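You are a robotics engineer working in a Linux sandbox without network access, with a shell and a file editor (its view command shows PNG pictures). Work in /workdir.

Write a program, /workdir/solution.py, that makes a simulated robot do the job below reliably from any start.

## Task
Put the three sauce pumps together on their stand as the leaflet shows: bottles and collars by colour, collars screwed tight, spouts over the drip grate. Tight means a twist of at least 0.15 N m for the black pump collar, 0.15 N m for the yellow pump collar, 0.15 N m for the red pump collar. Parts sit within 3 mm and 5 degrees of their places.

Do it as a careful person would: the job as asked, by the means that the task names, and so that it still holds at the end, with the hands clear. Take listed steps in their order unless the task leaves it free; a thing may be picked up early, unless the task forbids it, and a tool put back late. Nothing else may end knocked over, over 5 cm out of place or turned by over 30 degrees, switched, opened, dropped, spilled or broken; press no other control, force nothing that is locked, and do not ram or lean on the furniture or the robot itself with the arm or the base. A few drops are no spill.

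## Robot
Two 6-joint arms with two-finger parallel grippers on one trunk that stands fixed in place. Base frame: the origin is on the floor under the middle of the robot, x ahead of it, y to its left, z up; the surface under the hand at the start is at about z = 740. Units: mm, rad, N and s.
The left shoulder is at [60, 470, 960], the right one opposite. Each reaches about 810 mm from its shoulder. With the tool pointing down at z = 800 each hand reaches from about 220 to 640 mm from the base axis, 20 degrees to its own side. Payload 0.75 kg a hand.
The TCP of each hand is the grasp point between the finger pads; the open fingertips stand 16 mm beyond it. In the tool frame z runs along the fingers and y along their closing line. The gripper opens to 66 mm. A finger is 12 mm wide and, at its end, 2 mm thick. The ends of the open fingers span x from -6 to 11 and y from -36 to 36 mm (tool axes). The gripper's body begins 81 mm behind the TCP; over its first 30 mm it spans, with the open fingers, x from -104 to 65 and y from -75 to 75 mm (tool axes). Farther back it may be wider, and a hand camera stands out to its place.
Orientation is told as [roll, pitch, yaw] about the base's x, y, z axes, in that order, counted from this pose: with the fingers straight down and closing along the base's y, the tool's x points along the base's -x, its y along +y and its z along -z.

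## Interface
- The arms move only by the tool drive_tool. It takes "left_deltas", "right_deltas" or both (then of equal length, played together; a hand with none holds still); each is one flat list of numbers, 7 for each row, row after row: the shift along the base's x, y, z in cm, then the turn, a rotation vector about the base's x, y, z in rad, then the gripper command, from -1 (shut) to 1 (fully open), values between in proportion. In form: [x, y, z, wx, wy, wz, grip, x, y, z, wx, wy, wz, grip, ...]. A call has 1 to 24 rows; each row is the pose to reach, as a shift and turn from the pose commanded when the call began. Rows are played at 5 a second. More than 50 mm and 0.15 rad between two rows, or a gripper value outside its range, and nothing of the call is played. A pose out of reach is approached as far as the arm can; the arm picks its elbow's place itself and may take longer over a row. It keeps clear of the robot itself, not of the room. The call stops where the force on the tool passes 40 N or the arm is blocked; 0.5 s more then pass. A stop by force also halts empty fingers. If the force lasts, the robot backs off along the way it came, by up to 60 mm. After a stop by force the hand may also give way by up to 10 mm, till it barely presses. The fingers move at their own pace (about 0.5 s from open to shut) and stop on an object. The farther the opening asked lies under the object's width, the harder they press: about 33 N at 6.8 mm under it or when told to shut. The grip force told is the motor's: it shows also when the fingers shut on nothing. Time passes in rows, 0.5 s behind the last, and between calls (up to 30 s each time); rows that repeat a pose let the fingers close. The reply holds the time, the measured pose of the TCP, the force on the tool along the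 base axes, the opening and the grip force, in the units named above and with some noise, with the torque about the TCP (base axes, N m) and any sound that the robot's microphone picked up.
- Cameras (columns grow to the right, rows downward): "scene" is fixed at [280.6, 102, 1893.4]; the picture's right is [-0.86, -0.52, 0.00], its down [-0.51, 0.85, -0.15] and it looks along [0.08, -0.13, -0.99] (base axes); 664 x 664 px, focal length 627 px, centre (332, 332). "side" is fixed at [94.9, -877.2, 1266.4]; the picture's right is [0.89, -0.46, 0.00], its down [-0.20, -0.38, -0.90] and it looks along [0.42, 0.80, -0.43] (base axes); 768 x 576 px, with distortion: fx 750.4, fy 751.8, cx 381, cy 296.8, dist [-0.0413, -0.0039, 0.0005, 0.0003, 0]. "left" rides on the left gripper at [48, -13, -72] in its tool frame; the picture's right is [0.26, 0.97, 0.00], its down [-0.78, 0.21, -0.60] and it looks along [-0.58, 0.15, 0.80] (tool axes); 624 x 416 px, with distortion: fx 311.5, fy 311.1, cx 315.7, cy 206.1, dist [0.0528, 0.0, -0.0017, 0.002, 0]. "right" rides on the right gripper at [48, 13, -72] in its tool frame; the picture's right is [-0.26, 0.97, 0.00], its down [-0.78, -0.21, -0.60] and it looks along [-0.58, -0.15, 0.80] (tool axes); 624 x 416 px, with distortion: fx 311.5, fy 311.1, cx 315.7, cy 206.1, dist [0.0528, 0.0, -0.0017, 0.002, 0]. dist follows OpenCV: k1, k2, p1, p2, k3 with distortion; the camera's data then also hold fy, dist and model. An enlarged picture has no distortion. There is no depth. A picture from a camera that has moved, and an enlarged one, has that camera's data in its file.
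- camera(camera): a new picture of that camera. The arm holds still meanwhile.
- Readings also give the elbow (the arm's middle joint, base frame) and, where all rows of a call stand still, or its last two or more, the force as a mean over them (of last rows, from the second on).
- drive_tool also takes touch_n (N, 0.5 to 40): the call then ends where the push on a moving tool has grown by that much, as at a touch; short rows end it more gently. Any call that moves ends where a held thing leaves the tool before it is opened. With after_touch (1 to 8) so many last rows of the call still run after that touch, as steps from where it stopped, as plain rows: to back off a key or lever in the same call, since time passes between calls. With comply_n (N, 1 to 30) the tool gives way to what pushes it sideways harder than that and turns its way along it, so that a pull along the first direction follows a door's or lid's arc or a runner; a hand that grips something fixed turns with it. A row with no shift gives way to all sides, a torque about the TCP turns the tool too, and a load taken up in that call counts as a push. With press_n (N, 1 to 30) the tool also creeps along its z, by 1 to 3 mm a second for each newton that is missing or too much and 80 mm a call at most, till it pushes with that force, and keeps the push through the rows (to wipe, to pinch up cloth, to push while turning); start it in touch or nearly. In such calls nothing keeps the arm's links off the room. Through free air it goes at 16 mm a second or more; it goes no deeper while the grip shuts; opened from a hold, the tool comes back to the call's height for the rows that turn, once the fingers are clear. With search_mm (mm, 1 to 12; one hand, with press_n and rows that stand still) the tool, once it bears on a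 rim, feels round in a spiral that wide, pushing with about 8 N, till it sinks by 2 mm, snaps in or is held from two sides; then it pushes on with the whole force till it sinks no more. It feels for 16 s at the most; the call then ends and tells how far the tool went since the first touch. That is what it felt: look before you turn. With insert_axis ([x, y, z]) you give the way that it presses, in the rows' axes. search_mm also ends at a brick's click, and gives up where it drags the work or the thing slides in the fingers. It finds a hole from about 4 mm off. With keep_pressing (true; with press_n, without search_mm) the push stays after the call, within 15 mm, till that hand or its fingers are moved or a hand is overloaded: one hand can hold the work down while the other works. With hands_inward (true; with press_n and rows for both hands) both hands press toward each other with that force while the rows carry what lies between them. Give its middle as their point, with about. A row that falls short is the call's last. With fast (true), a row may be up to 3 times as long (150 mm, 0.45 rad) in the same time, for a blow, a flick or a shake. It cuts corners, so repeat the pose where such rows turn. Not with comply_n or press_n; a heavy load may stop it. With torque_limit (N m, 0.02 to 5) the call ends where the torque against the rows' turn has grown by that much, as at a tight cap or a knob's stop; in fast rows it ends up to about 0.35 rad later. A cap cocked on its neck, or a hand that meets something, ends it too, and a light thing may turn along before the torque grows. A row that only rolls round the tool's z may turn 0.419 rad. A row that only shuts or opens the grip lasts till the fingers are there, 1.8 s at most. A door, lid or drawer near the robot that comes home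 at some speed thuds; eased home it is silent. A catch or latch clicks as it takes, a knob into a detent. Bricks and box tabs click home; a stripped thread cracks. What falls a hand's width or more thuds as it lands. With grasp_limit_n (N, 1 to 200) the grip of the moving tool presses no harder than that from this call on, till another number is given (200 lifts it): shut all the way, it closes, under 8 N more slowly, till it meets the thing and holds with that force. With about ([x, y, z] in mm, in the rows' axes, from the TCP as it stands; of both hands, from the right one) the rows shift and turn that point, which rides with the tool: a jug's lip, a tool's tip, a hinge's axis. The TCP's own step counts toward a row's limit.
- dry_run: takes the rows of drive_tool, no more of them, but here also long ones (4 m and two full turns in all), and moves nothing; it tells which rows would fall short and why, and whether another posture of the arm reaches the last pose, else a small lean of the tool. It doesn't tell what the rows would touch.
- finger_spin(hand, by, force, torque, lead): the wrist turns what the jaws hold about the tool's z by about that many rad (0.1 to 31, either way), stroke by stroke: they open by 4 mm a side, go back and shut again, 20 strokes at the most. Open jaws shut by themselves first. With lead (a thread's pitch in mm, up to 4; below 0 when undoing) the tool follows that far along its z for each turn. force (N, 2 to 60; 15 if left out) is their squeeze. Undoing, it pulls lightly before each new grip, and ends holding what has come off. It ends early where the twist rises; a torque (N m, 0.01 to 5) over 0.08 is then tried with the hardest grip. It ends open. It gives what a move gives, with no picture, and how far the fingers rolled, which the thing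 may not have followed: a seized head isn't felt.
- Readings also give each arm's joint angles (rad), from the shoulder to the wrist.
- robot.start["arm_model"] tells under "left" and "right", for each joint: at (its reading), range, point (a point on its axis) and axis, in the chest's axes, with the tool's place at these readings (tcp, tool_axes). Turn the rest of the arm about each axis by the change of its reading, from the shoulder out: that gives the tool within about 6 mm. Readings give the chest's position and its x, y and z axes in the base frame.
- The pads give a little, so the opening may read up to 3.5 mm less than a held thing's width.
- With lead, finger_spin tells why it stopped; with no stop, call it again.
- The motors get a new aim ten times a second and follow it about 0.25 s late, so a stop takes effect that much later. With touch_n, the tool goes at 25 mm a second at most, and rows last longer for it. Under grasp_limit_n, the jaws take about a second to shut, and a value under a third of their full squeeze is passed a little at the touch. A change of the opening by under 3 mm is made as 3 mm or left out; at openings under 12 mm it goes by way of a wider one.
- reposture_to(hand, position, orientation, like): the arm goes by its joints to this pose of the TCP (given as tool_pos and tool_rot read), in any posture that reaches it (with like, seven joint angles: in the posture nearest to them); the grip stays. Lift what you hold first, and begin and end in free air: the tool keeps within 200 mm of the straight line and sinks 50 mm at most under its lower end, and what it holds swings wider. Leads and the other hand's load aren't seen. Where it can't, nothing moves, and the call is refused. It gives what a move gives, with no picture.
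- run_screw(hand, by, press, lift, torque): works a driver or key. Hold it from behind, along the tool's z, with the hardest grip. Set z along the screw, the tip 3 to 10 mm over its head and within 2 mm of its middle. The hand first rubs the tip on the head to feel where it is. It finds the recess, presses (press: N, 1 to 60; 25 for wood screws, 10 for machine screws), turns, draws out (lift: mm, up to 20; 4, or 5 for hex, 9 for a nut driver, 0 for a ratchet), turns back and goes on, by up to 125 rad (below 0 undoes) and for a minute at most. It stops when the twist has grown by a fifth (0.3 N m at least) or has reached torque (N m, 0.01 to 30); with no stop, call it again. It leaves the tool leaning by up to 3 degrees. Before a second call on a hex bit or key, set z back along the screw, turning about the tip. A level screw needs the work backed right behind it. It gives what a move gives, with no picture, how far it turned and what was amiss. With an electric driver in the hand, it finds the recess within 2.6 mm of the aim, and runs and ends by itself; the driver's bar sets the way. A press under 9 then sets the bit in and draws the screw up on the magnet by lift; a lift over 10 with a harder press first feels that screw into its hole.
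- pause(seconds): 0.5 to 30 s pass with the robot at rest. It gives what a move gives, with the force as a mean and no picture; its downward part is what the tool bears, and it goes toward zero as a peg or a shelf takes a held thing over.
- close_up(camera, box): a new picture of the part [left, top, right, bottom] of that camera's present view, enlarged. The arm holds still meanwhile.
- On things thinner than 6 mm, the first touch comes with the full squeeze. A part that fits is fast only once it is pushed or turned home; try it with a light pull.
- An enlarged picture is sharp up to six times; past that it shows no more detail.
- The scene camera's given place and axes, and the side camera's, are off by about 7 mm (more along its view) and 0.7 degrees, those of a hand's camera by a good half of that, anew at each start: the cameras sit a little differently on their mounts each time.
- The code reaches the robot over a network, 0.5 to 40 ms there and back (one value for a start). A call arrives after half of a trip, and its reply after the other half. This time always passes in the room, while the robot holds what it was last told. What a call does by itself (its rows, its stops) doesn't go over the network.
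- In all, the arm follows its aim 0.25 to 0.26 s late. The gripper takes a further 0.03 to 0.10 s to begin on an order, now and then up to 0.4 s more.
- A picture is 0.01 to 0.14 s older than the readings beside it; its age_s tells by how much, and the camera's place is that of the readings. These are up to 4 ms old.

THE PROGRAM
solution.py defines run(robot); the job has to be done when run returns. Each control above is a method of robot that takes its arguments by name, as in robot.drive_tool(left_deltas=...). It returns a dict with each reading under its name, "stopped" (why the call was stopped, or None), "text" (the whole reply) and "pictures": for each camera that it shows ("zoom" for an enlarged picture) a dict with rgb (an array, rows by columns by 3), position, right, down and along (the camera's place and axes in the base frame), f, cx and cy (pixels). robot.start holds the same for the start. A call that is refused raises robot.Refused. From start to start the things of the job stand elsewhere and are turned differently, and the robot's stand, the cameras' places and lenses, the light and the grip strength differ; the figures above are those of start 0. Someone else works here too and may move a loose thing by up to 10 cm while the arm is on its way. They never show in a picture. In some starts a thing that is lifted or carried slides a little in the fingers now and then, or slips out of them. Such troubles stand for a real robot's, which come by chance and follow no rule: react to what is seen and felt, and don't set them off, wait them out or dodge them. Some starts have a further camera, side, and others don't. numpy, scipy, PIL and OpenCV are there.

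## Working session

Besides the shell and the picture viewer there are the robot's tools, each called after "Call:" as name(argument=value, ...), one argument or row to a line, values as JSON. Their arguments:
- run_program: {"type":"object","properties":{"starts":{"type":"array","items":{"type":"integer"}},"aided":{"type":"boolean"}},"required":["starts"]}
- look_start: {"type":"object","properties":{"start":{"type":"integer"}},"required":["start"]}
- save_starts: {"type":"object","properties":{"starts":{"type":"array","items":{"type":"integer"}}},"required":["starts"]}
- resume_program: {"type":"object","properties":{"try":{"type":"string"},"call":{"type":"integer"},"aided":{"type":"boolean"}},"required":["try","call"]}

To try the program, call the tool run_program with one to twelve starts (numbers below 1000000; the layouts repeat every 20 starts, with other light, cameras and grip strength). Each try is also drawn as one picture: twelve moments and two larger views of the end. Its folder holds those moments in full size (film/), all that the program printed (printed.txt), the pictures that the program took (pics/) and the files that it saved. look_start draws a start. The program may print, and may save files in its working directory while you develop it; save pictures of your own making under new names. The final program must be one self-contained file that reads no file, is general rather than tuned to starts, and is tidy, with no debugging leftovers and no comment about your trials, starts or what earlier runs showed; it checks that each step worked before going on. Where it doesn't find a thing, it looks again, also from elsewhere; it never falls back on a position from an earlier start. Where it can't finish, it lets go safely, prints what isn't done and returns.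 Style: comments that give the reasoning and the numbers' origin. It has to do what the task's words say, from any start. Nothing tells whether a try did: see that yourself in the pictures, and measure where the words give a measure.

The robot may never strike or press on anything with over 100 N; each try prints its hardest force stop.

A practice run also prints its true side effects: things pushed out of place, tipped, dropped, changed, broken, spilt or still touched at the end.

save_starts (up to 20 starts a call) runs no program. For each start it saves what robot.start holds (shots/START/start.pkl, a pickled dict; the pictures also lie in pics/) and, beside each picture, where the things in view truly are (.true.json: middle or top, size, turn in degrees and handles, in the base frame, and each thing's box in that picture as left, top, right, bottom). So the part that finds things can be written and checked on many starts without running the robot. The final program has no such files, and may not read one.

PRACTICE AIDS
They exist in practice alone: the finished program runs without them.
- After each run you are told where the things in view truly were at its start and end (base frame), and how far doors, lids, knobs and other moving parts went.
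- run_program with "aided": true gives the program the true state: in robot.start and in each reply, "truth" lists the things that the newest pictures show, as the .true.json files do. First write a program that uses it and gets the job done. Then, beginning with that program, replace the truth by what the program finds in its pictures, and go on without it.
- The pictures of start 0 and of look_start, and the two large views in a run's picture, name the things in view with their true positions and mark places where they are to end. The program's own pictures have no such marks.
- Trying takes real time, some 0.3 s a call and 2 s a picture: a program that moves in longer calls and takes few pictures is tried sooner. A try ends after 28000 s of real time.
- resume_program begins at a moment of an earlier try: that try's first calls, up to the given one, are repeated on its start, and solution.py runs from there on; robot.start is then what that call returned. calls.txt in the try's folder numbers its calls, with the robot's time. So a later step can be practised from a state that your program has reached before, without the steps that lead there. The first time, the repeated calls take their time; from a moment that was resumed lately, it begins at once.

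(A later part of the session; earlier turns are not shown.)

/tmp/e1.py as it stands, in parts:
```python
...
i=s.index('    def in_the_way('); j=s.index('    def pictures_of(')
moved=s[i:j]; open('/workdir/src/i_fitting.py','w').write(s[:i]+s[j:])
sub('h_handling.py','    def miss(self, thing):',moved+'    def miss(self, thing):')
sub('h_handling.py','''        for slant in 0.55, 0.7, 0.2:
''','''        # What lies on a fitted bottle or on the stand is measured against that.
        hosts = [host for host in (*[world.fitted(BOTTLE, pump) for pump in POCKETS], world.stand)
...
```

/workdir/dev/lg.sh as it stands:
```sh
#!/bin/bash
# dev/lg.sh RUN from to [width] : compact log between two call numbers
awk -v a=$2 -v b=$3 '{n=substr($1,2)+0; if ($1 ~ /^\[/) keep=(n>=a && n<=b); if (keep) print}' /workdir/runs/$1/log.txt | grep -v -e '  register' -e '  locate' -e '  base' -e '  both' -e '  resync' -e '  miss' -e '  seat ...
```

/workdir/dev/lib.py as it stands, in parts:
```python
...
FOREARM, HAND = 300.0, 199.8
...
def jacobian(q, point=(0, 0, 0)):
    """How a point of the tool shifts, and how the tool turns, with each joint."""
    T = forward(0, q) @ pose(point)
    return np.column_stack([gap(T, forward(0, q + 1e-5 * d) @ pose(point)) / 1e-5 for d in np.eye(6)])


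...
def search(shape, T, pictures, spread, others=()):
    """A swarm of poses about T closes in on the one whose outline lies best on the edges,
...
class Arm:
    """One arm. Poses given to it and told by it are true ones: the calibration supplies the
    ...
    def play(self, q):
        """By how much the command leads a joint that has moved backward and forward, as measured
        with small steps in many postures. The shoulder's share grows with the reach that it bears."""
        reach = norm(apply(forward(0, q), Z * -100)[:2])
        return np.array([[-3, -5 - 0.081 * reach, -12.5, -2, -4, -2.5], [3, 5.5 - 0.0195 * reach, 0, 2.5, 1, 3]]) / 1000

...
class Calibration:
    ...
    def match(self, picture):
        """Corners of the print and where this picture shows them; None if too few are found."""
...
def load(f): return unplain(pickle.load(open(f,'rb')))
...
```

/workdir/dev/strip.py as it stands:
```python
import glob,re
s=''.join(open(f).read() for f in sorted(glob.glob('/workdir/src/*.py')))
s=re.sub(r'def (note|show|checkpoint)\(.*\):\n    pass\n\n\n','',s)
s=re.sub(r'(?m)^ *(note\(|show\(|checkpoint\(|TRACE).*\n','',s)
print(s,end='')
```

```bash
cd /workdir; cat > dev/bias.py <<'E'
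import sys,re,numpy as np
# per attempt: estimated gap to seat (base axes) before going down / after, and truth relative to host (stand axes)
run,a,b=sys.argv[1],int(sys.argv[2]),int(sys.argv[3])
for l in open(f'/workdir/runs/{run}/log.txt'):
    m=re.match(r'\[(\d+) t\d+ c\d+\]\s+(\S+)(.*)',l)
    if not m or not a<=int(m[1])<=b: continue
    if m[2]=='sight':
        g=np.array(re.search(r'seat \[([^]]*)\]',l)[1].split(),float); t=eval(l.split('TRUE')[1]) if 'TRUE' in l else []
        t=max(t,key=lambda i:i[0][2]) if t else None
        print(m[1],'est',(-g[:3]).round(1).tolist(),'tilt',round(float(np.hypot(*g[3:5])),1),round(g[5],1),'T',t and (t[0],t[1],t[2]))
    if m[2]=='down':
        tr=eval(m[3].split(' ',2)[2]); print('    down',m[3].split()[0],[t[:2] for t in tr[-4:]])
E
python3 dev/bias.py 053_start111 300 400 | head -24; echo; python3 dev/bias.py 053_start114 2720 2830 | head -24; echo;  python3 dev/bias.py 053_start106 1190 1280 | head -20
```

```text
304 est [0.4, -3.5, 47.6] tilt 0.9 0.1 T ([-83.0, 27.1, 105.0], 0.0, 1)
308 est [1.0, -0.9, 38.8] tilt 0.8 0.1 T ([-84.0, 28.1, 96.0], 1.0, 0)
    down 25.8 [(-0.2, -0.1), (-0.4, -0.1), (0.6, 0.2), (0.7, 0.1)]
320 est [0.6, -0.8, 25.6] tilt 0.1 1.0 T ([-84.1, 29.1, 83.0], 1.0, 0)
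323 est [0.1, -2.4, 47.2] tilt 0.2 0.9 T ([-83.0, 28.1, 105.0], 1.0, 1)
329 est [-0.2, -1.3, 39.9] tilt 0.3 -0.1 T ([-84.0, 28.1, 98.0], 2.0, 0)
    down 26.2 [(0.3, -0.7), (0.6, 0.1), (0.4, 0.5), (0.3, 0.5)]
341 est [0.1, -0.5, 26.0] tilt 0.2 1.1 T ([-84.1, 29.1, 83.0], 2.0, 0)
344 est [-0.3, -0.0, 47.3] tilt 0.3 1.0 T ([-85.0, 28.0, 105.0], 1.0, 0)
349 est [0.8, -2.0, 38.8] tilt 0.4 -1.0 T ([-83.1, 29.1, 96.0], 3.0, 0)
    down 27.2 [(1.2, -2.2), (0.9, -1.5), (1.1, -1.5), (0.9, -1.0)]
358 est [1.6, -2.4, 27.0] tilt 0.9 -0.3 T ([-83.1, 29.1, 84.0], 1.0, 1)
361 est [0.4, -3.4, 48.1] tilt 0.6 0.2 T ([-82.1, 29.2, 106.0], 2.0, 1)
367 est [-0.8, -1.2, 38.7] tilt 0.1 0.0 T ([-84.0, 27.1, 96.0], 2.0, 0)
    down 28.3 [(-0.5, 0.5), (-0.3, 0.4), (0.0, -0.0), (0.1, 0.2)]
374 est [0.5, -1.0, 27.5] tilt 0.2 -0.5 T ([-84.0, 28.1, 85.0], 2.0, 0)
377 est [0.6, -1.0, 47.5] tilt 0.3 0.3 T ([-84.1, 29.1, 105.0], 1.0, 1)
383 est [-0.1, 0.1, 37.6] tilt 0.1 -0.6 T ([-85.0, 28.0, 95.0], 2.0, 1)
    down 25.6 [(0.3, -0.4), (0.2, -0.2), (0.5, 0.1), (0.6, 0.5)]
393 est [0.2, -0.4, 25.3] tilt 0.2 0.8 T ([-85.0, 28.0, 83.0], 1.0, 0)
396 est [-0.2, -0.8, 47.2] tilt 0.2 0.7 T ([-84.0, 28.1, 105.0], 1.0, 1)

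2725 est [-2.4, -3.2, 33.5] tilt 3.2 -4.7 T ([-101.4, 6.8, 160.0], -36.0, 3)
2732 est [-3.5, -7.7, 28.7] tilt 1.7 0.1 T ([-103.8, 14.5, 157.0], -41.0, 1)
    down 21.8 [(-3.5, -7.7), (-3.1, -5.4)]
2735 est [-4.5, -7.4, 21.7] tilt 1.5 -0.3 T ([-102.5, 14.0, 150.0], -41.0, 2)
2738 est [-9.5, -12.3, 42.9] tilt 1.6 0.3 T ([-101.0, 20.2, 171.0], -42.0, 2)
2743 est [-5.9, -5.0, 22.2] tilt 1.3 0.0 T ([-101.7, 12.2, 150.0], -41.0, 3)
    down 22.2 [(-5.9, -5.0)]
2745 est [-5.9, -5.3, 21.9] tilt 1.3 0.1 T ([-100.8, 12.6, 150.0], -41.0, 3)
2748 est [-9.8, -10.3, 41.9] tilt 1.6 0.3 T ([-100.2, 18.4, 169.0], -42.0, 4)
2753 est [-3.9, -4.8, 27.1] tilt 1.0 -0.4 T ([-102.6, 11.8, 155.0], -41.0, 3)
    down 21.5 [(-3.9, -4.8), (-1.4, -3.6)]
2756 est [-2.8, -5.4, 21.6] tilt 1.2 -0.8 T ([-103.5, 11.3, 150.0], -41.0, 3)
2759 est [-8.2, -10.5, 43.0] tilt 1.1 -0.3 T ([-101.1, 18.0, 171.0], -41.0, 3)
2764 est [-5.9, -5.1, 25.0] tilt 1.2 0.2 T ([-100.8, 12.6, 153.0], -42.0, 3)
    down 21.8 [(-5.9, -5.1), (-2.0, -4.4)]
2767 est [-4.7, -5.8, 21.6] tilt 1.5 -0.5 T ([-101.7, 12.2, 149.0], -41.0, 4)
2770 est [-8.0, -12.8, 42.5] tilt 1.8 -0.2 T ([-101.9, 19.8, 170.0], -41.0, 4)
2775 est [-6.4, -3.2, 26.3] tilt 2.3 -0.3 T ([-101.2, 11.3, 153.0], -42.0, 3)
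    down 21.2 [(-6.4, -3.2), (-1.9, 0.1), (2.6, 1.1)]
2779 est [-0.3, -0.5, 21.2] tilt 1.5 -0.4 T ([-103.2, 6.0, 149.0], -41.0, 4)
2782 est [-6.0, -6.1, 41.4] tilt 1.7 -0.3 T ([-101.2, 13.5, 169.0], -41.0, 4)
2787 est [-5.8, -5.4, 30.5] tilt 0.7 -0.2 T ([-101.2, 13.5, 158.0], -41.0, 3)
    down 22.0 [(-5.8, -5.4), (-4.6, -3.7), (-2.3, -2.8)]
2791 est [-6.4, -2.9, 22.8] tilt 2.5 0.6 T ([-102.2, 10.8, 150.0], -41.0, 3)

1195 est [0.9, 1.2, 36.3] tilt 2.3 -2.1 T ([-93.4, 2.4, 165.0], -19.0, 2)
1200 est [0.7, -1.8, 33.2] tilt 1.1 0.9 T ([-97.4, -0.5, 161.0], -22.0, 1)
    down 22.8 [(-0.2, -0.8), (2.0, 2.5), (1.1, 1.6), (0.2, -0.8)]
1208 est [-0.5, -3.6, 21.7] tilt 1.4 0.5 T ([-97.7, -1.5, 151.0], -21.0, 1)
1211 est [-2.4, -5.7, 45.2] tilt 1.9 -0.3 T ([-100.2, -2.8, 174.0], -21.0, 2)
1216 est [0.2, -2.6, 32.4] tilt 0.7 0.1 T ([-97.7, -1.5, 161.0], -21.0, 0)
    down 22.7 [(-0.1, -0.8), (0.1, -0.4), (1.2, 1.1), (-0.8, -0.1)]
1223 est [-0.7, -2.0, 22.6] tilt 0.2 0.7 T ([-99.6, -0.9, 151.0], -21.0, 1)
1226 est [-2.2, -5.1, 45.0] tilt 1.4 -0.5 T ([-101.2, -2.5, 174.0], -20.0, 2)
1232 est [-0.0, -1.5, 31.6] tilt 0.5 0.4 T ([-98.4, -0.2, 160.0], -21.0, 1)
    down 24.0 [(0.1, 0.1), (0.5, 0.3), (-0.1, 0.6), (-0.1, 0.5)]
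1240 est [-0.9, -2.0, 23.3] tilt 0.7 0.1 T ([-98.7, -1.2, 152.0], -20.0, 1)
1243 est [-3.1, -5.6, 44.4] tilt 3.5 -0.8 T ([-99.9, -1.9, 174.0], -20.0, 2)
1248 est [0.1, -2.5, 29.2] tilt 0.5 0.2 T ([-98.7, -1.2, 158.0], -21.0, 1)
    down 22.4 [(-0.3, 0.2), (-0.2, 0.1), (-0.1, 0.2), (-0.2, 0.2)]
1255 est [-1.0, -2.3, 22.2] tilt 0.4 -0.5 T ([-98.4, -0.2, 151.0], -20.0, 1)
1258 est [-2.8, -5.5, 42.4] tilt 2.2 -1.7 T ([-100.2, -2.8, 171.0], -20.0, 1)
1263 est [-1.4, -1.8, 32.7] tilt 0.2 0.9 T ([-99.3, 0.0, 161.0], -22.0, 2)
    down 22.9 [(0.7, -1.3), (0.7, -1.4), (0.7, 1.2), (0.3, 0.1)]
1270 est [-0.1, -2.3, 22.2] tilt 0.5 -0.7 T ([-98.7, -1.2, 150.0], -21.0, 2)
```

```bash
cd /workdir; cat dev/off.py | head -40; ls runs/053_start107/state runs/053_start107/film | head -20; python3 -c "
import cv2; im=cv2.imread('runs/053_start107/pics/000_scene.png'); print(im.shape if im is not None else None)"; ls runs/053_start107/pics | head -3
```

```text
import sys,glob; sys.path.insert(0,'/workdir/dev')
from lib import *
import lib
lib.note=lambda *a:None
def state(run,call):
    fs=sorted(glob.glob(f'/workdir/runs/{run}/state/*.pkl')); f=[f for f in fs if int(os.path.basename(f)[:4])<=call][-1]
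    job,e=restore(None,f); job.truth=pickle.load(open(f,'rb'))['truth']; return job,e
def topview(job,extra=(),name='/workdir/pics/a.png',lo=(150,-650),hi=(900,700),s=1.0):
    im=np.full((int((hi[0]-lo[0])*s),int((hi[1]-lo[1])*s),3),255,np.uint8)
    for k,(sh,T) in enumerate([*job.world.shapes(),*extra]):
        for h in sh.hulls:
            p=apply(T,h.points); px=np.int32(np.c_[hi[1]-p[:,1],hi[0]-p[:,0]]*s)
            cv2.polylines(im,[cv2.convexHull(px)],True,(0,0,0) if k<len(job.world.shapes()) else (0,0,255))
    cv2.imwrite(name,im)
LAYOUTS=[f'050_start{40+k}' for k in range(10)]+[f'049_start{30+k}' for k in range(10)]
def truthname(t): return {'stand':'sauce stand','gutter':'drip gutter','grate':'drip grate','bottle':f'{t.colour} sauce bottle','collar':f'{t.colour} pump collar'}.get(t.kind.name,'pump '+t.kind.name)
def compare(job,truth):
    out=[]
    w=job.world; off=None
    for t in [w.stand,*w.parts]:
        c=[i for i in truth if i['name']==truthname(t)]
        if t.T is None: out.append((t.name,'lost')); continue
        if not c: continue
        i=min(c,key=lambda i:norm(np.subtract(i['centre'],t.middle)[:2])); d=np.subtract(i['centre'],t.middle); tilt=np.degrees(angle(t.T[:3,2],Z))
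        if t.kind is SPRING: tilt=min(tilt,180-tilt); i=dict(i,tilt=min(i['tilt'],180-i['tilt']))
        if norm(d[:2])>22 or abs(d[2])>7 or abs(tilt-i['tilt'])>14: out.append((t.name,np.round(d).tolist(),round(tilt),i['tilt'],round(float(t.score),2)))
    return out
LOOKS=[f'051_start{k}' for k in (60,61,62,65,67,69,73,74,75,77)]
def unpack(p):
    b,f,c,T,bl=p; return Picture(cv2.imdecode(b,1),f,c,T.copy(),[(ALLSHAPES[i],M) for i,M in bl])
def looks(run):
    job,_=state(run,999); d=pickle.load(open(f'/workdir/runs/{run}/looks.pkl','rb')); return job,d
def tile(ims,cols,size=(312,208),name='/workdir/pics/a.png'):
    ims=[cv2.resize(i if i.ndim==3 else np.dstack([i]*3),size,interpolation=cv2.INTER_AREA) for i in ims]
    while len(ims)%cols: ims.append(0*ims[0])
    cv2.imwrite(name,np.vstack([np.hstack(ims[k:k+cols]) for k in range(0,len(ims),cols)])[:,:,::-1])
runs/053_start107/film:
00_0s.png
01_12s.png
02_35s.png
03_75s.png
04_91s.png
05_104s.png
06_127s.png
07_142s.png
08_173s.png
09_196s.png
10_238s.png
11_249s.png

runs/053_start107/state:
0027_prepare.pkl
0046_take_stock.pkl
0066_above.pkl
0090_in.pkl
0097_gutter-None.pkl
(664, 664, 3)
000_left.json
000_left.png
000_right.json
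```

```bash
cd /workdir; cat > dev/pl.py <<'E'
from off import *
rows=[]
for f in sorted(glob.glob('/workdir/runs/05[23]_*/state/*_above.pkl')):
    d=pickle.load(open(f,'rb'))
    for h,a in d['arms'].items():
        if a['sure']>0: rows.append((a['motors'],a['lag'],a['way'],h==d['extra']['arm'],h,f))
print(len(rows))
Q,L,W=(np.array([r[k] for r in rows]) for k in range(3)); hold=np.array([r[3] for r in rows])
def lever(q):
    # dz/dq of the hand's mass, the wrist and the elbow
    J=jacobian(q,(0,0,-110))[2]; Jw=jacobian(q,(0,0,-HAND))[2]; Jx=jacobian(q,(10,0,-110))[2]-J
    return J,Jw,Jx
V=np.array([lever(q) for q in Q])
M=np.array([Arm.play(None,q) for q in Q])
for j in range(6):
    for w in (-1,1):
        m=(W[:,j]==w)&hold
        res=(L[m,j]-M[m,(w+1)//2,j])*1000
        A=np.c_[np.ones(m.sum()),V[m,0,j]/100] if j>2 else np.c_[np.ones(m.sum()),V[m,0,j]/100,V[m,1,j]/100]
        c=np.linalg.lstsq(A,L[m,j]*1000,rcond=None)[0]; r2=L[m,j]*1000-A@c
        print(j,w,m.sum(),'model res mean %.1f sd %.1f'%(res.mean(),res.std()),'fit',c.round(1),'sd %.1f'%r2.std(),'lever range',V[m,0,j].min().round(),V[m,0,j].max().round())
E
python3 dev/pl.py; grep -n "^#27[3-4][0-9] " runs/053_start114/trace.txt | cut -c1-140 | head -16; dev/lg.sh 053_start114 2700 2735 200 | grep -e take
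```

```text
479
0 -1 23 model res mean -0.9 sd 2.3 fit [-3.9  0.   0. ] sd 2.3 lever range 0.0 0.0
0 1 26 model res mean -0.7 sd 2.0 fit [2.3 0.  0. ] sd 2.0 lever range 0.0 0.0
1 -1 7 model res mean 1.7 sd 2.0 fit [-1.3 15.2 -7.1] sd 1.8 lever range -627.0 -418.0
1 1 255 model res mean 0.8 sd 9.9 fit [ 2.5 -0.6  1.9] sd 9.9 lever range -653.0 -384.0
2 -1 36 model res mean -3.6 sd 8.7 fit [ 1.9 -4.5 11.2] sd 8.5 lever range -331.0 -233.0
2 1 22 model res mean 0.6 sd 7.3 fit [10.4  0.6  2.9] sd 7.3 lever range -343.0 -241.0
3 -1 20 model res mean -3.0 sd 8.5 fit [-3.9  9.7] sd 7.5 lever range -68.0 73.0
3 1 31 model res mean 1.2 sd 3.5 fit [2.8 9.3] sd 2.7 lever range -38.0 72.0
4 -1 32 model res mean 0.5 sd 4.9 fit [-3.5  2. ] sd 4.8 lever range -35.0 68.0
4 1 21 model res mean 1.9 sd 5.9 fit [3.1 7.5] sd 5.8 lever range -32.0 23.0
5 -1 35 model res mean -1.5 sd 4.0 fit [-4.  0.] sd 4.0 lever range 0.0 0.0
5 1 18 model res mean 1.5 sd 6.5 fit [4.5 0. ] sd 6.5 lever range 0.0 0.0
2730:#2730 t3680.3 drive_tool {'right_deltas': 2} r:[508.3, -125.3, 925.7] F[3.2, 3.5, 4.2] w24.2  []
2731:#2731 t3680.3 close_up {'camera': 'right'}   
2732:#2732 t3680.3 close_up {'camera': 'left'}   
2733:#2733 t3681.6 drive_tool {'right_deltas': 1} r:[508.3, -124.5, 918.5] F[-13.6, -12.4, 2.7] w24.2  []
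2734:#2734 t3681.6 close_up {'camera': 'right'}   
2735:#2735 t3681.6 close_up {'camera': 'left'}   
2736:#2736 t3683.6 drive_tool {'right_deltas': 4} r:[504.1, -129.3, 939.5] F[-0.1, 0.3, -7.9] w24.2  []
2737:#2737 t3683.6 close_up {'camera': 'right'}   
2738:#2738 t3683.6 close_up {'camera': 'left'}   
2739:#2739 t3685.3 drive_tool {'right_deltas': 3} r:[507.4, -124.8, 935.1] F[-12.4, -12.9, -1.3] w24.2  []
2740:#2740 t3686.0 drive_tool {'right_deltas': 1} r:[511.7, -120.2, 931.1] F[-11.3, -10.1, -0.6] w24.2  []
2741:#2741 t3686.9 drive_tool {'right_deltas': 2} r:[508.8, -123.6, 919.6] F[1.6, 1.5, 2.4] w24.2  []
2742:#2742 t3686.9 close_up {'camera': 'right'}   
2743:#2743 t3686.9 close_up {'camera': 'left'}   
2744:#2744 t3686.9 close_up {'camera': 'right'}   
2745:#2745 t3686.9 close_up {'camera': 'left'}   
[2708] take head right cost 0.56 tool [ 528.87 -362.59 816.49] [-0.34 0.29 -0.89] grasp [ 3.62 6.26 61.53] 46.0 0.0
```

```bash
cd /workdir; ls; wc -l src/*.py; cat build.sh; cat dev/j1.py; cat dev/devtools.py
```

```text
build.sh
dev
old
pics
runs
shots
solution.py
src
start0
   185 src/a_geometry.py
   170 src/b_shapes.py
   143 src/b_things.py
   403 src/c_vision.py
   278 src/d_arm.py
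   175 src/e_calibration.py
   269 src/f_world.py
   286 src/g_planning.py
   342 src/h_handling.py
   269 src/i_fitting.py
   230 src/j_job.py
  2750 total
#!/bin/bash
# ./build.sh            -> final solution.py (dev lines stripped); ./build.sh exp.py -> dev solution with experiment
cd /workdir
cat src/*.py dev/devtools.py > dev/lib.py
if [ -z "$1" ]; then python3 dev/strip.py > solution.py; else cat dev/lib.py "$@" > solution.py; fi
python3 -m py_compile solution.py && rm -rf __pycache__
_note2=note; _troubles=[]
def note(*w):
    _note2(*w)
    if w and w[0]=='TROUBLE':
        _troubles.append(str(w[2]))
        if not isinstance(w[2],Trouble) or len(_troubles)>22 or _troubles[-7:].count(str(w[2]))>5: raise KeyboardInterrupt
def run(robot):
    job,_=begin(robot)
    try: job.do()
    except (Trouble,KeyboardInterrupt) as t: _note2('GIVEUP',t)
    job.leave(); note('END',[(k.name,p) for k,p in job.open_steps()]); verdict(job)


# ---- dev only ----
import pickle, time, os, sys
class Rec:
    """Wraps the robot: logs calls, times and truth."""
    def __init__(self, robot):
        self._r=robot; self.start=robot.start; self.Refused=robot.Refused; self.n=0; self.log=open('trace.txt','a'); self.t=robot.start.get('t',0); self.truth=robot.start.get('truth')
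    def __getattr__(self,name):
        f=getattr(self._r,name)
        def call(**kw):
            self.n+=1
            r=f(**kw)
            self.t=r.get('t',self.t)
            if r.get('truth'): self.truth=r['truth']
            extra=[l for l in r['text'].split('\n') if not l.startswith(('left_','right_','t:','chest','left joints allow','right joints allow'))]
            opts={k:(v if not k.endswith('deltas') else len(v)//7) for k,v in kw.items() if k not in('box','like','orientation')}
            hs=[h for h in SIDE if h+'_deltas' in kw or kw.get('hand')==h]
            st=' '.join(f"{h[0]}:{r[h+'_tool_pos']} F{r[h+'_wrist_force']} w{r[h+'_width']}" for h in hs if h+'_tool_pos' in r)
            self.log.write(f"#{self.n} t{self.t} {name} {opts} {st} {r['stopped'] or ''} {extra if name not in ('camera','close_up') else ''}\n"); self.log.flush()
            return r
        return call
def plain(o):
    if isinstance(o,Picture): return {'__pic__':{k:plain(v) for k,v in o.__dict__.items() if k in ('T','focal','centre','rgb','size','motors','tool','hand','width','hands')}}
    if isinstance(o,dict): return {k:plain(v) for k,v in o.items()}
    if isinstance(o,(list,tuple)): return [plain(v) for v in o]
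    return o
def unplain(o):
    if isinstance(o,dict) and '__pic__' in o:
        p=Picture.__new__(Picture); p.__dict__.update(o['__pic__']); p.blockers=[]; p.stripes={}; p.known=[]; p.covered=[]; p.white=None
        if hasattr(p,'K'): p.focal=p.K[0,0]; p.centre=p.K[:2,2]-.5+(.5*p.focal/311.5 if hasattr(p,'hand') else 0)
        if hasattr(p,'tool'): p.blockers=fingers(p.tool,p.width)
        return p
    if isinstance(o,dict): return {k:unplain(v) for k,v in o.items()}
    if isinstance(o,list): return [unplain(v) for v in o]
    return o
def save(name,obj):
    pickle.dump(plain(obj),open(name+'.pkl','wb'))
def load(f): return unplain(pickle.load(open(f,'rb')))
def cal_state(scene,arms): return dict(scene=scene.whole.T,**{h:(a.offsets,a.mount,a.told_mount) for h,a in arms.items()})
np.set_printoptions(precision=2,suppress=True,linewidth=170)

_log=None; _shown=0; _robot=None
def note(*words):
    global _log
    if _log is None: _log=open('log.txt','a')
    print(f"[{_robot.n if _robot else 0} t{_robot.t if _robot else 0:.0f} c{time.process_time():.0f}]",*words,file=_log,flush=True)
def drawn(P,items,count=900):
    im=np.uint8(255*(P.rgb/255)**.8)
    for k,(s,T) in enumerate(items):
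        pts,_=P.outline(s,T,[o for j,o in enumerate(items) if j!=k],count if k==0 else count//2)
        for u in P.pixels(pts): im[int(np.clip(round(u[1]),0,im.shape[0]-1)),int(np.clip(round(u[0]),0,im.shape[1]-1))]=(0,255,0) if k==0 else (0,200,255)
    return im
def show(name,pictures,shapes):
    global _shown
    _shown+=1; os.makedirs('show',exist_ok=True); tag=f'show/{_robot.n if _robot else 0:04d}_{name}'
    cv2.imwrite(tag+'.jpg',np.hstack([drawn(P,shapes) for P in pictures])[:,:,::-1],[cv2.IMWRITE_JPEG_QUALITY,90])
    pickle.dump(dict(pics=[(cv2.imencode('.png',P.rgb)[1],P.focal,P.centre,P.T,[(ALLSHAPES.index(s),T) for s,T in P.blockers]) for P in pictures],
                     shapes=[(ALLSHAPES.index(s),T) for s,T in shapes if s in ALLSHAPES],
                     world=[(ALLSHAPES.index(s),T) for s,T in _robot.job.world.shapes()] if _robot else []),open(tag+'.pkl','wb'))
KINDS=[STAND,GUTTER,GRATE,BOTTLE,BARREL,SPRING,COLLAR,HEAD,BOARD,RACK,LEAFLET]
ALLSHAPES=[k.shape for k in KINDS]+FINGERS+[PALM,ARM_TUBE]+[k.landmark for k in KINDS]+[FLANGE]
def unshow(f):
    d=pickle.load(open(f,'rb')); g=lambda l:[(ALLSHAPES[i],T) for i,T in l]
    return [Picture(cv2.imdecode(b,1),f,c,T,g(bl)) for b,f,c,T,bl in d['pics']],g(d['shapes']),g(d['world'])
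def checkpoint(job,name,**extra):
    w=job.world; os.makedirs('state',exist_ok=True)
    arms={h:{k:(w.things.index(v) if isinstance(v,Thing) else v) for k,v in a.__dict__.items() if k not in('robot','lens','reply')} for h,a in job.arms.items()}
    things=[{k:(bool(v) if k=='view' else v) for k,v in t.__dict__.items() if k not in('kind','shape')} for t in w.things]
    lens={h:(a.lens.focal,a.lens.centre,a.lens.size) for h,a in job.arms.items()}
    W=job.scene.whole
    pickle.dump(dict(arms=arms,things=things,lens=lens,front=w.front,scene=(W.focal,W.centre,W.size,W.T),extra=extra,truth=_robot.truth),open(f'state/{_robot.n:04d}_{name}.pkl','wb'))
    note('CHECKPOINT',name,_robot.n)
def restore(robot,f):
    d=pickle.load(open(f,'rb')); job=Job.__new__(Job); job.robot=robot
    blank=lambda f,c,size,T: Picture(np.zeros((size[1],size[0],3),np.uint8),f,c,T)
    job.scene=SceneCamera.__new__(SceneCamera); job.scene.robot=robot; job.scene.whole=blank(*d['scene'])
    job.world=w=World(job.scene,d['things'][0]['T']); w.front=d['front']; w.stood=d['things'][1]['T']
    for t,s in zip(w.things,d['things']):
        t.__dict__.update({k:v for k,v in s.items() if k!='tint'})
        if 'turned' not in s:
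            t.done=t.fitted and (t.kind is not HEAD or s.get('done',False))
            if not s.get('view'): t.score=0
    job.arms={}
    for h,s in d['arms'].items():
        a=job.arms[h]=Arm.__new__(Arm); a.__dict__.update(s); a.robot=robot; a.sure=s.get('sure',False); a.way=s.get('way',np.zeros(6)); a.held=s.get('held',0.0); a.lens=blank(*d['lens'][h],np.eye(4))
        a.load=None if a.load is None else w.things[a.load]
    job.planner=Planner(w,job.arms)
    return job,d['extra']
def begin(robot,state=None):
    global _robot
    _robot=robot=Rec(robot)
    if state:
        robot.n=int(os.path.basename(state)[:4]); job,extra=restore(robot,state)
    else: job,extra=Job(robot),{}
    robot.job=job
    return job,extra

_note=note
def verdict(job):
    r=job.robot.camera(camera='scene')
    if r.get('truth'): pickle.dump(r['truth'],open('end.pkl','wb'))
def note(*words):
    if words and words[0]=='TROUBLE':
        import traceback
        if not isinstance(words[2],Trouble): words+=(traceback.format_exc(),)
        else: words+=([f.name for f in traceback.extract_tb(words[2].__traceback__)][1:],)
    if words and words[0] in('sight','check') and _robot and _robot.truth:
        w=_robot.job.world; t={}
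        S=[i for i in _robot.truth if i['name']=='sauce stand']
        key=words[1].split()[-1]
        if S: _robot.S=S[0]
        S=getattr(_robot,'S',None)
        if S:
            near=[i for i in _robot.truth if key in i['name'] and norm(np.subtract(i['centre'],S['centre'])[:2])<150]
            words+=('TRUE',[(np.round(rz(-rad(S['yaw']))@(np.subtract(i['centre'],[*S['centre'][:2],740])),1).tolist(),i['yaw']-S['yaw'],i['tilt']) for i in near],)
    _note(*words)
```

```bash
cd /workdir; cat src/i_fitting.py
```

```text
# ---------------------------------------------------------------------------
# Fitting the parts. The clearances are about half a millimetre, so the held
# part and its opening are seen together by both hands' cameras, from two sides.
# ---------------------------------------------------------------------------

def seated(kind, T, seat):
    """Whether a pose is the seat, as far as pictures tell. Whatever rests on a rim instead stands
    higher by its mouth, 4 mm or more. A collar need only lie on its neck, to be screwed down."""
    foot = kind.shape.corners[kind.shape.corners[:, 2] < 3]
    rise = (apply(T, foot) - apply(seat, foot))[:, 2].max()
    aside = norm((apply(T, Z * kind.mouth) - apply(seat, Z * kind.mouth))[:2])
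    note("  seated", round(rise, 1), round(aside, 1))
    return aside < 4.5 and -5 < rise < {GUTTER: 3.4, GRATE: 3.4, BARREL: 5, COLLAR: THREAD + 11, HEAD: 7}.get(kind, 4)


def slid(kind, T, pictures):
    """How far along its length a long part lies from where its sides fit. Another place must be clearly better."""
    return max(range(-100, 101), key=lambda mm: np.mean([picture.agreement(kind.token, T @ pose(X * mm)) for picture in pictures])
               + 0.1 * (abs(mm) <= 2))


class Fitter(Handler):
    def hosts(self, kind, pump):
        """What a part goes into; the first is the easier to see."""
        world = self.world
        below = {GUTTER: [], GRATE: [GUTTER], BOTTLE: [], BARREL: [BOTTLE], SPRING: [BOTTLE, BARREL],
                 COLLAR: [BOTTLE], HEAD: [BOTTLE, COLLAR]}[kind]
        return [world.stand] * (BOTTLE not in below) + [world.fitted(k, pump) for k in below]

    def targets(self, kind, pump):
        """The highest poses in which the part may be let go."""
        poses = shifted(self.world.seat(kind, pump) @ kind.turns(free=kind is HEAD), Z * (kind.mouth - kind.entry))
        if kind is HEAD:
            heads = [(part.shape, part.T) for part in self.world.parts if part.fitted and part.kind is HEAD]
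            poses = poses[[clearance([(kind.shape, shifted(T, Z * -10))], heads, 8) >= 8 for T in poses]]
        return poses

    def pictures_of(self, part, lookers, hosts, mouth, point, half):
        """Registered pictures by these arms, each given with the posture to look from (None: as it stands)."""
        pictures = {}
        for looker, q in sorted(lookers, key=lambda view: view[1] is not None and norm(view[0].q - view[1])):
            with contextlib.suppress(NoWay):
                if q is not None and np.abs(looker.q - q).max() > 0.1:
                    self.planner.travel(looker, q)
                if picture := self.registered(looker, hosts, mouth, point, half):
                    pictures[picture] = looker
        if not pictures:
            raise Trouble(f"the {hosts[0].name} is not where it was")
        for picture, looker in pictures.items():
            # The gutter's shape is solid, and would hide the grate that lies in it.
            picture.blockers += self.in_the_way(looker, part, *hosts[1:] * (part.kind is GRATE))
        return list(pictures)

    def locate(self, part, pictures, *tries):
        """The part's pose, and how well it fits the picture that shows it best. A try is a guess, and the
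        shift and swing (mm) that it is sought within; they are made in turn, till one fits well."""
        kind, fits = part.kind, []
        for guess, shift, swing in tries:
            spread = looseness(kind, guess, shift, swing)
            T = untwisted(kind, fit(kind.landmark, guess, pictures, spread), guess)
            if kind is GUTTER and len(pictures) > 1 and abs(mm := slid(kind, T, pictures)) > 2:
                T = fit(kind.landmark, T @ pose(X * mm), pictures, spread / 2)
            scores = np.array([[picture.agreement(shape, T) for picture in pictures] for shape in (kind.landmark, kind.token)])
            fits.append((T, scores.max(1).min()))
            note("  locate", part.name, scores.ravel(), gap(guess, T) * [1, 1, 1, 57, 57, 57])
            if fits[-1][1] > 0.38:
                break
        show("locate", pictures, [(kind.landmark, max(fits, key=lambda f: f[1])[0])])
        return max(fits, key=lambda f: f[1])

    def sight(self, arm, lookers, hosts, seat, slack):
        """Find how the held part stands to the opening that it goes into. If it is not where
        it should be, it may have slid in the fingers, and is sought farther."""
        part = arm.load
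        mouth, middle = seat[:3, 3] + Z * part.kind.mouth, apply(arm.carried, part.shape.middle)
        half = max(norm(middle - mouth) / 2 + part.shape.radius * 0.8 + 10, 45) * (1.5 if part.kind is BOTTLE else 1)
        pictures = self.pictures_of(part, lookers, hosts, mouth, (mouth + middle) / 2, half)
        T, score = self.locate(part, pictures, *[(arm.carried, mm, min(mm, part.shape.radius * tilt))
                                                 for mm, tilt in ((slack, 0.12), (4, 0.15), (7, 0.3))])
        if score < 0.25:
            raise Trouble(f"the {part.name} is not in the fingers as it was")
        arm.grasp = inverse(T) @ arm.tool
        note("sight", part.name, "to seat", gap(T, seat) * [1, 1, 1, 57, 57, 57])

    def lookers_for(self, arm, hosts, mouth, marks, distance):
        """Two views of these points, as near to a right angle as can be. The holding hand's own is
        one, if it shows the hosts; under a hand that lies level it does not."""
        observer = self.planner.other(arm)
        lookers, eye = [(arm, None)] * bool(self.registered(arm, hosts, mouth, mouth, 70)), (arm.tool @ arm.mount)[:3, 3]
        for _ in range(2 - len(lookers)):
            q, cost = self.planner.viewpoint(observer, marks, distance, 1.1, unit((mouth - eye) * [1, 1, 0]))
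            note("observer", cost)
            if q is not None:
                lookers.append((observer, q))
                eye = (forward(observer.base, q) @ observer.mount)[:3, 3]
        return lookers

    def insert(self, arm, pump):
        world, planner, part = self.world, self.planner, arm.load
        kind, hosts = part.kind, self.hosts(part.kind, pump)
        for each in self.arms.values():
            each.base = each.base_at_stand
        targets = self.targets(kind, pump)
        turns = np.array([angle(T[:3, 0], world.stand.T[:3, 0]) for T in targets])
        target = planner.best_target(arm, targets, kind.entry + 20, 0.2 * turns * (kind is HEAD))
        if target is None:
            raise Trouble(f"the {part.name} cannot be put in as it is held")
        if target[2, 2] < 0:  # a spring's ends are alike, so the lower one is called its foot
            flip = pose(2 * part.shape.middle, rx(np.pi))
            target, arm.grasp = target @ flip, flip @ arm.grasp
        seat = shifted(target, Z * (kind.entry - kind.mouth))
        over = shifted(seat, Z * kind.mouth)
        planner.travel(arm, posture(arm.base, shifted(over, Z * 20) @ arm.grasp))
        foot = part.shape.corners[part.shape.corners[:, 2] < 3][::3]
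        marks = np.vstack([apply(shifted(over, Z * up), foot) for up in (2, 10)])
        lookers = self.lookers_for(arm, hosts, over[:3, 3], marks, 170 + part.shape.radius / 2)
        checkpoint(self, "above", arm=arm.hand, pump=pump, seat=seat, lookers=[(a.hand, q) for a, q in lookers], foot=foot)
        self.put_in(arm, lookers, pump, seat, foot)

    def put_in(self, arm, lookers, pump, seat, foot):
        """Look, close in and go down; a part that lands on the rim is lifted, and it starts over."""
        world, planner, part = self.world, self.planner, arm.load
        kind, hosts = part.kind, self.hosts(part.kind, pump)
        over = shifted(seat, Z * kind.mouth)

        def lower(goal, **options):
            return arm.close_in(goal @ arm.grasp, apply(inverse(arm.grasp), foot.mean(0)), **options)

        def sunk():
            self.sight(arm, lookers, hosts, seat, 1.5)
            note("  depth", round(kind.mouth - (apply(arm.carried, foot) - apply(seat, foot))[:, 2].mean(), 1))
            return kind.mouth - (apply(arm.carried, foot) - apply(seat, foot))[:, 2].mean()

        for attempt in range(8):
            self.sight(arm, lookers, hosts, seat, 3 if attempt == 0 else 2)
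            miss = gap(arm.carried, shifted(over, Z * 21))
            if norm(miss[:3]) > 5 or norm(miss[3:]) > 0.08:
                arm.straight(shifted(over, Z * 21) @ arm.grasp, pace=0.4)
            lower(shifted(over, Z * (16 if kind in LONG else 12)), stride=4)
            self.sight(arm, lookers, hosts, seat, 1.2)
            if kind in LONG:
                self.hook_in(arm, seat)
                break
            # It is let go as low as the fingers can come.
            height = next((h for h in np.arange((THREAD - 1.5) * (kind is COLLAR), kind.mouth - kind.entry) if planner.hand_fits(
                arm, shifted(seat, Z * h) @ arm.grasp, min(arm.width + 8, OPEN), world.shapes(part))), kind.mouth - kind.entry)
            goal = shifted(seat, Z * height)
            TRACE.clear()
            left = lower(goal, stride=5 if kind is BARREL else 2, touch=kind.mouth - height + 2)
            note("  down", round(left, 1), [(*(t[:3] + Z * (height - kind.mouth)).round(1).tolist(), round(float(t[-1]))) for t in TRACE])
            if kind is COLLAR:
                # On the neck's rim it has 6.5 mm left to go, on the thread 1.5.
                for turn in 0, 0.5, -0.5, 0, 1, -1:
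                    if left > 4.6:
                        self.rub(arm, rz(turn) @ -world.stand.T[:3, 1])
                        left = lower(goal, stride=1.5, touch=10)
                        note("  rub", round(left, 1), arm.pressing)
                if left <= 4.6:
                    break
            depth = sunk()
            if 3 < depth < kind.entry - 1.7:  # it is past the rim, and only rubs on the walls
                lower(goal, stride=2)
                depth = sunk()
            if depth > kind.entry - 1.7:
                break
            arm.straight(shifted(arm.tool, Z * (22 + max(depth, 0))), pace=0.4)
        else:
            raise Trouble(f"the {part.name} does not go in")
        checkpoint(self, "in", arm=arm.hand, pump=pump, seat=seat, lookers=[(a.hand, q) for a, q in lookers], foot=foot)
        self.let_go(arm, sweep=kind in LONG)
        self.check(part, lookers, pump, seat)

    def rub(self, arm, way):
        """A collar goes over the barrel's flange easily, but mostly lands on the rim of the neck. It is pushed
        one way, which centres it on the flange, and drops on the way back; the bottle's top gives by 4 mm each time.
        That leaves the barrel at the front of its play, where it lets the head's stem lean least toward the spout."""
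        arm.relax()
        arm.wiggle(np.outer([0, 2.5, 5, 7.5, 7.5, 5, 2.5, 0, -2, -4, -6, -6, -3, 0, 0], way) - 3 * Z)

    def hook_in(self, arm, seat):
        """A long part's place is seen well across it but poorly along it. So the end that the
        camera sees goes in first, 4 mm short, and is slid against the end of the opening. A light
        grip lets the part swivel when that end lands, so that it does not bend the wrist aside."""
        kind = arm.load.kind
        ahead = -seat[:3, 0] * np.sign(seat[:3, 0] @ arm.tool[:3, 0])
        tilted = shifted(turn_about(seat[:3, 3], rotation(np.cross(Z, ahead) * (kind.mouth + 1.5) / kind.shape.half[0])) @ seat, -4 * ahead)
        arm.close_in(shifted(tilted, Z * (2 * kind.mouth + 3)) @ arm.grasp, stride=1.5)
        note("  hook", gap(arm.carried, tilted) * [1, 1, 1, 57, 57, 57])
        arm.grip(0, grasp_limit_n=5)
        arm.close_in(shifted(tilted, Z * kind.mouth) @ arm.grasp, stride=2, touch=kind.mouth)
        arm.close_in(shifted(tilted, Z * kind.mouth + 9 * ahead) @ arm.grasp, way=ahead, stride=2, touch=3)
        note("  slid", gap(arm.carried, seat) * [1, 1, 1, 57, 57, 57], arm.width)

    def check(self, part, lookers, pump, seat):
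        """Look whether a part that has been let go is in its seat, or still up where it was."""
        kind, top = part.kind, apply(seat, part.shape.middle) + Z * part.shape.half[2] * 0.6
        pictures = self.pictures_of(part, lookers, self.hosts(kind, pump), top, top, max(part.shape.radius + 10, 45))
        guesses = [shifted(seat, Z * THREAD * (kind is COLLAR))] * (kind is not SPRING) + [part.T]
        T, score = self.locate(part, pictures, *[(guess, [1.5, 1.5, 4], min(3, part.shape.radius * 0.13)) for guess in guesses])
        note("check", part.name, round(score, 2), gap(seat, T) * [1, 1, 1, 57, 57, 57])
        # A spring that is down shows from above only.
        if kind is SPRING and (T[2, 3] < seat[2, 3] + 15 or min(picture.agreement(kind.token, T) for picture in pictures) < 0.25):
            T, score = seat, float(self.spring_shows(pump))
        if score < 0.25:
            part.lose()
            raise Trouble(f"the {part.name} has not stayed where it was put")
        part.loose_at(T)
        if not self.accept(part, pump, seat):
            if kind is GRATE and self.planner.mishaps % 3 == 2:  # then it may be the gutter that is not down
                gutter = self.world.fitted(GUTTER)
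                gutter.loose_at(gutter.T)
            raise Trouble(f"the {part.name} is not down in its place")

    def accept(self, part, pump, seat):
        """Book a part as fitted, if it is in its seat."""
        if seated(part.kind, part.T, seat):
            part.fitted, part.pump, part.done = True, pump, part.kind not in (COLLAR, HEAD)
            if part.done:
                part.T = min(seat @ part.kind.turns(), key=lambda T: norm(gap(T, part.T)[3:]))
        return part.fitted

    def spring_shows(self, pump):
        """Whether there are coils in a barrel's bore, which is otherwise smooth. They begin 11 mm down,
        so it takes a steep look."""
        hosts = self.hosts(SPRING, pump)
        mouth = apply(hosts[-1].T, Z * 93)
        marks = mouth + ring(3, 6)[::4]
        q, _, arm = min([(*self.planner.viewpoint(arm, marks, 130, 0, steep=True), arm) for arm in self.arms.values()], key=lambda view: view[1])
        if q is None:
            raise Trouble(f"no hand can look into the barrel of the {pump} pump")
        self.planner.travel(arm, q)
        picture = self.registered(arm, hosts, mouth, mouth, 45) or arm.picture(mouth, 45)
        stripes = picture.at(picture.striped(mouth), mouth + lathe(*[(0, r) for r in np.arange(0.5, 4, 0.5)]))
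        note("  coils", pump, round(angle(picture.eye - mouth, Z), 2), np.percentile(stripes, [25, 50, 75]))
        show("bore", [picture], [(FLANGE, hosts[-1].T)])
        return np.median(stripes) > 0.5

    def fetch(self, kind, pump):
        """Take the handiest part for this place; one that no hand can bring there as it lies is laid down otherwise."""
        world, planner = self.world, self.planner
        parts = [part for part in world.parts if part.kind is kind and not part.fitted and part.colour in (None, pump)]
        seat, lost = world.seat(kind, pump), [part for part in parts if part.T is None]
        note("  empty", kind is SPRING and self.spring_shows(pump))
        if kind is SPRING and planner.mishaps and lost and self.spring_shows(pump):  # it has gone in unseen
            lost[0].loose_at(seat)
            return self.accept(lost[0], pump, seat)
        if lost == parts:
            self.look_around(parts[0])
        parts = [part for part in parts if part.T is not None]
        # One that has stuck on its way in is in the way of any other.
        parts = [part for part in parts if norm((part.T - seat)[:2, 3]) < 20] or parts
        targets, lift = self.targets(kind, pump), kind.entry + 20
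        # Where none can be brought as it lies, they get their turns, the nearest first.
        parts.sort(key=lambda part: min(norm(part.middle - arm.base) for arm in self.arms.values()))
        parts = list(np.roll(parts, -planner.mishaps))
        plans = [planner.plan(part, targets, lift) for part in parts]
        note("plans", [p and (p.arm.hand, round(float(p.cost), 2)) for p in plans])
        part, plan = min(zip(parts, plans), key=lambda pair: pair[1].cost if pair[1] else np.inf)
        pictures = self.look_at(part, [plan.arm] if plan else self.arms.values())
        # A long part with one end up looks nearly right, so it does not get a second verdict at once.
        if norm((part.T - seat)[:2, 3]) < 20 and (kind not in LONG or planner.mishaps > 3) and self.accept(part, pump, seat):
            return
        if plan := planner.plan(part, targets, lift):
            self.take(plan, pictures)
            self.lift(plan.arm)
        else:
            self.regrasp(part, targets, lift, pictures=pictures)
```

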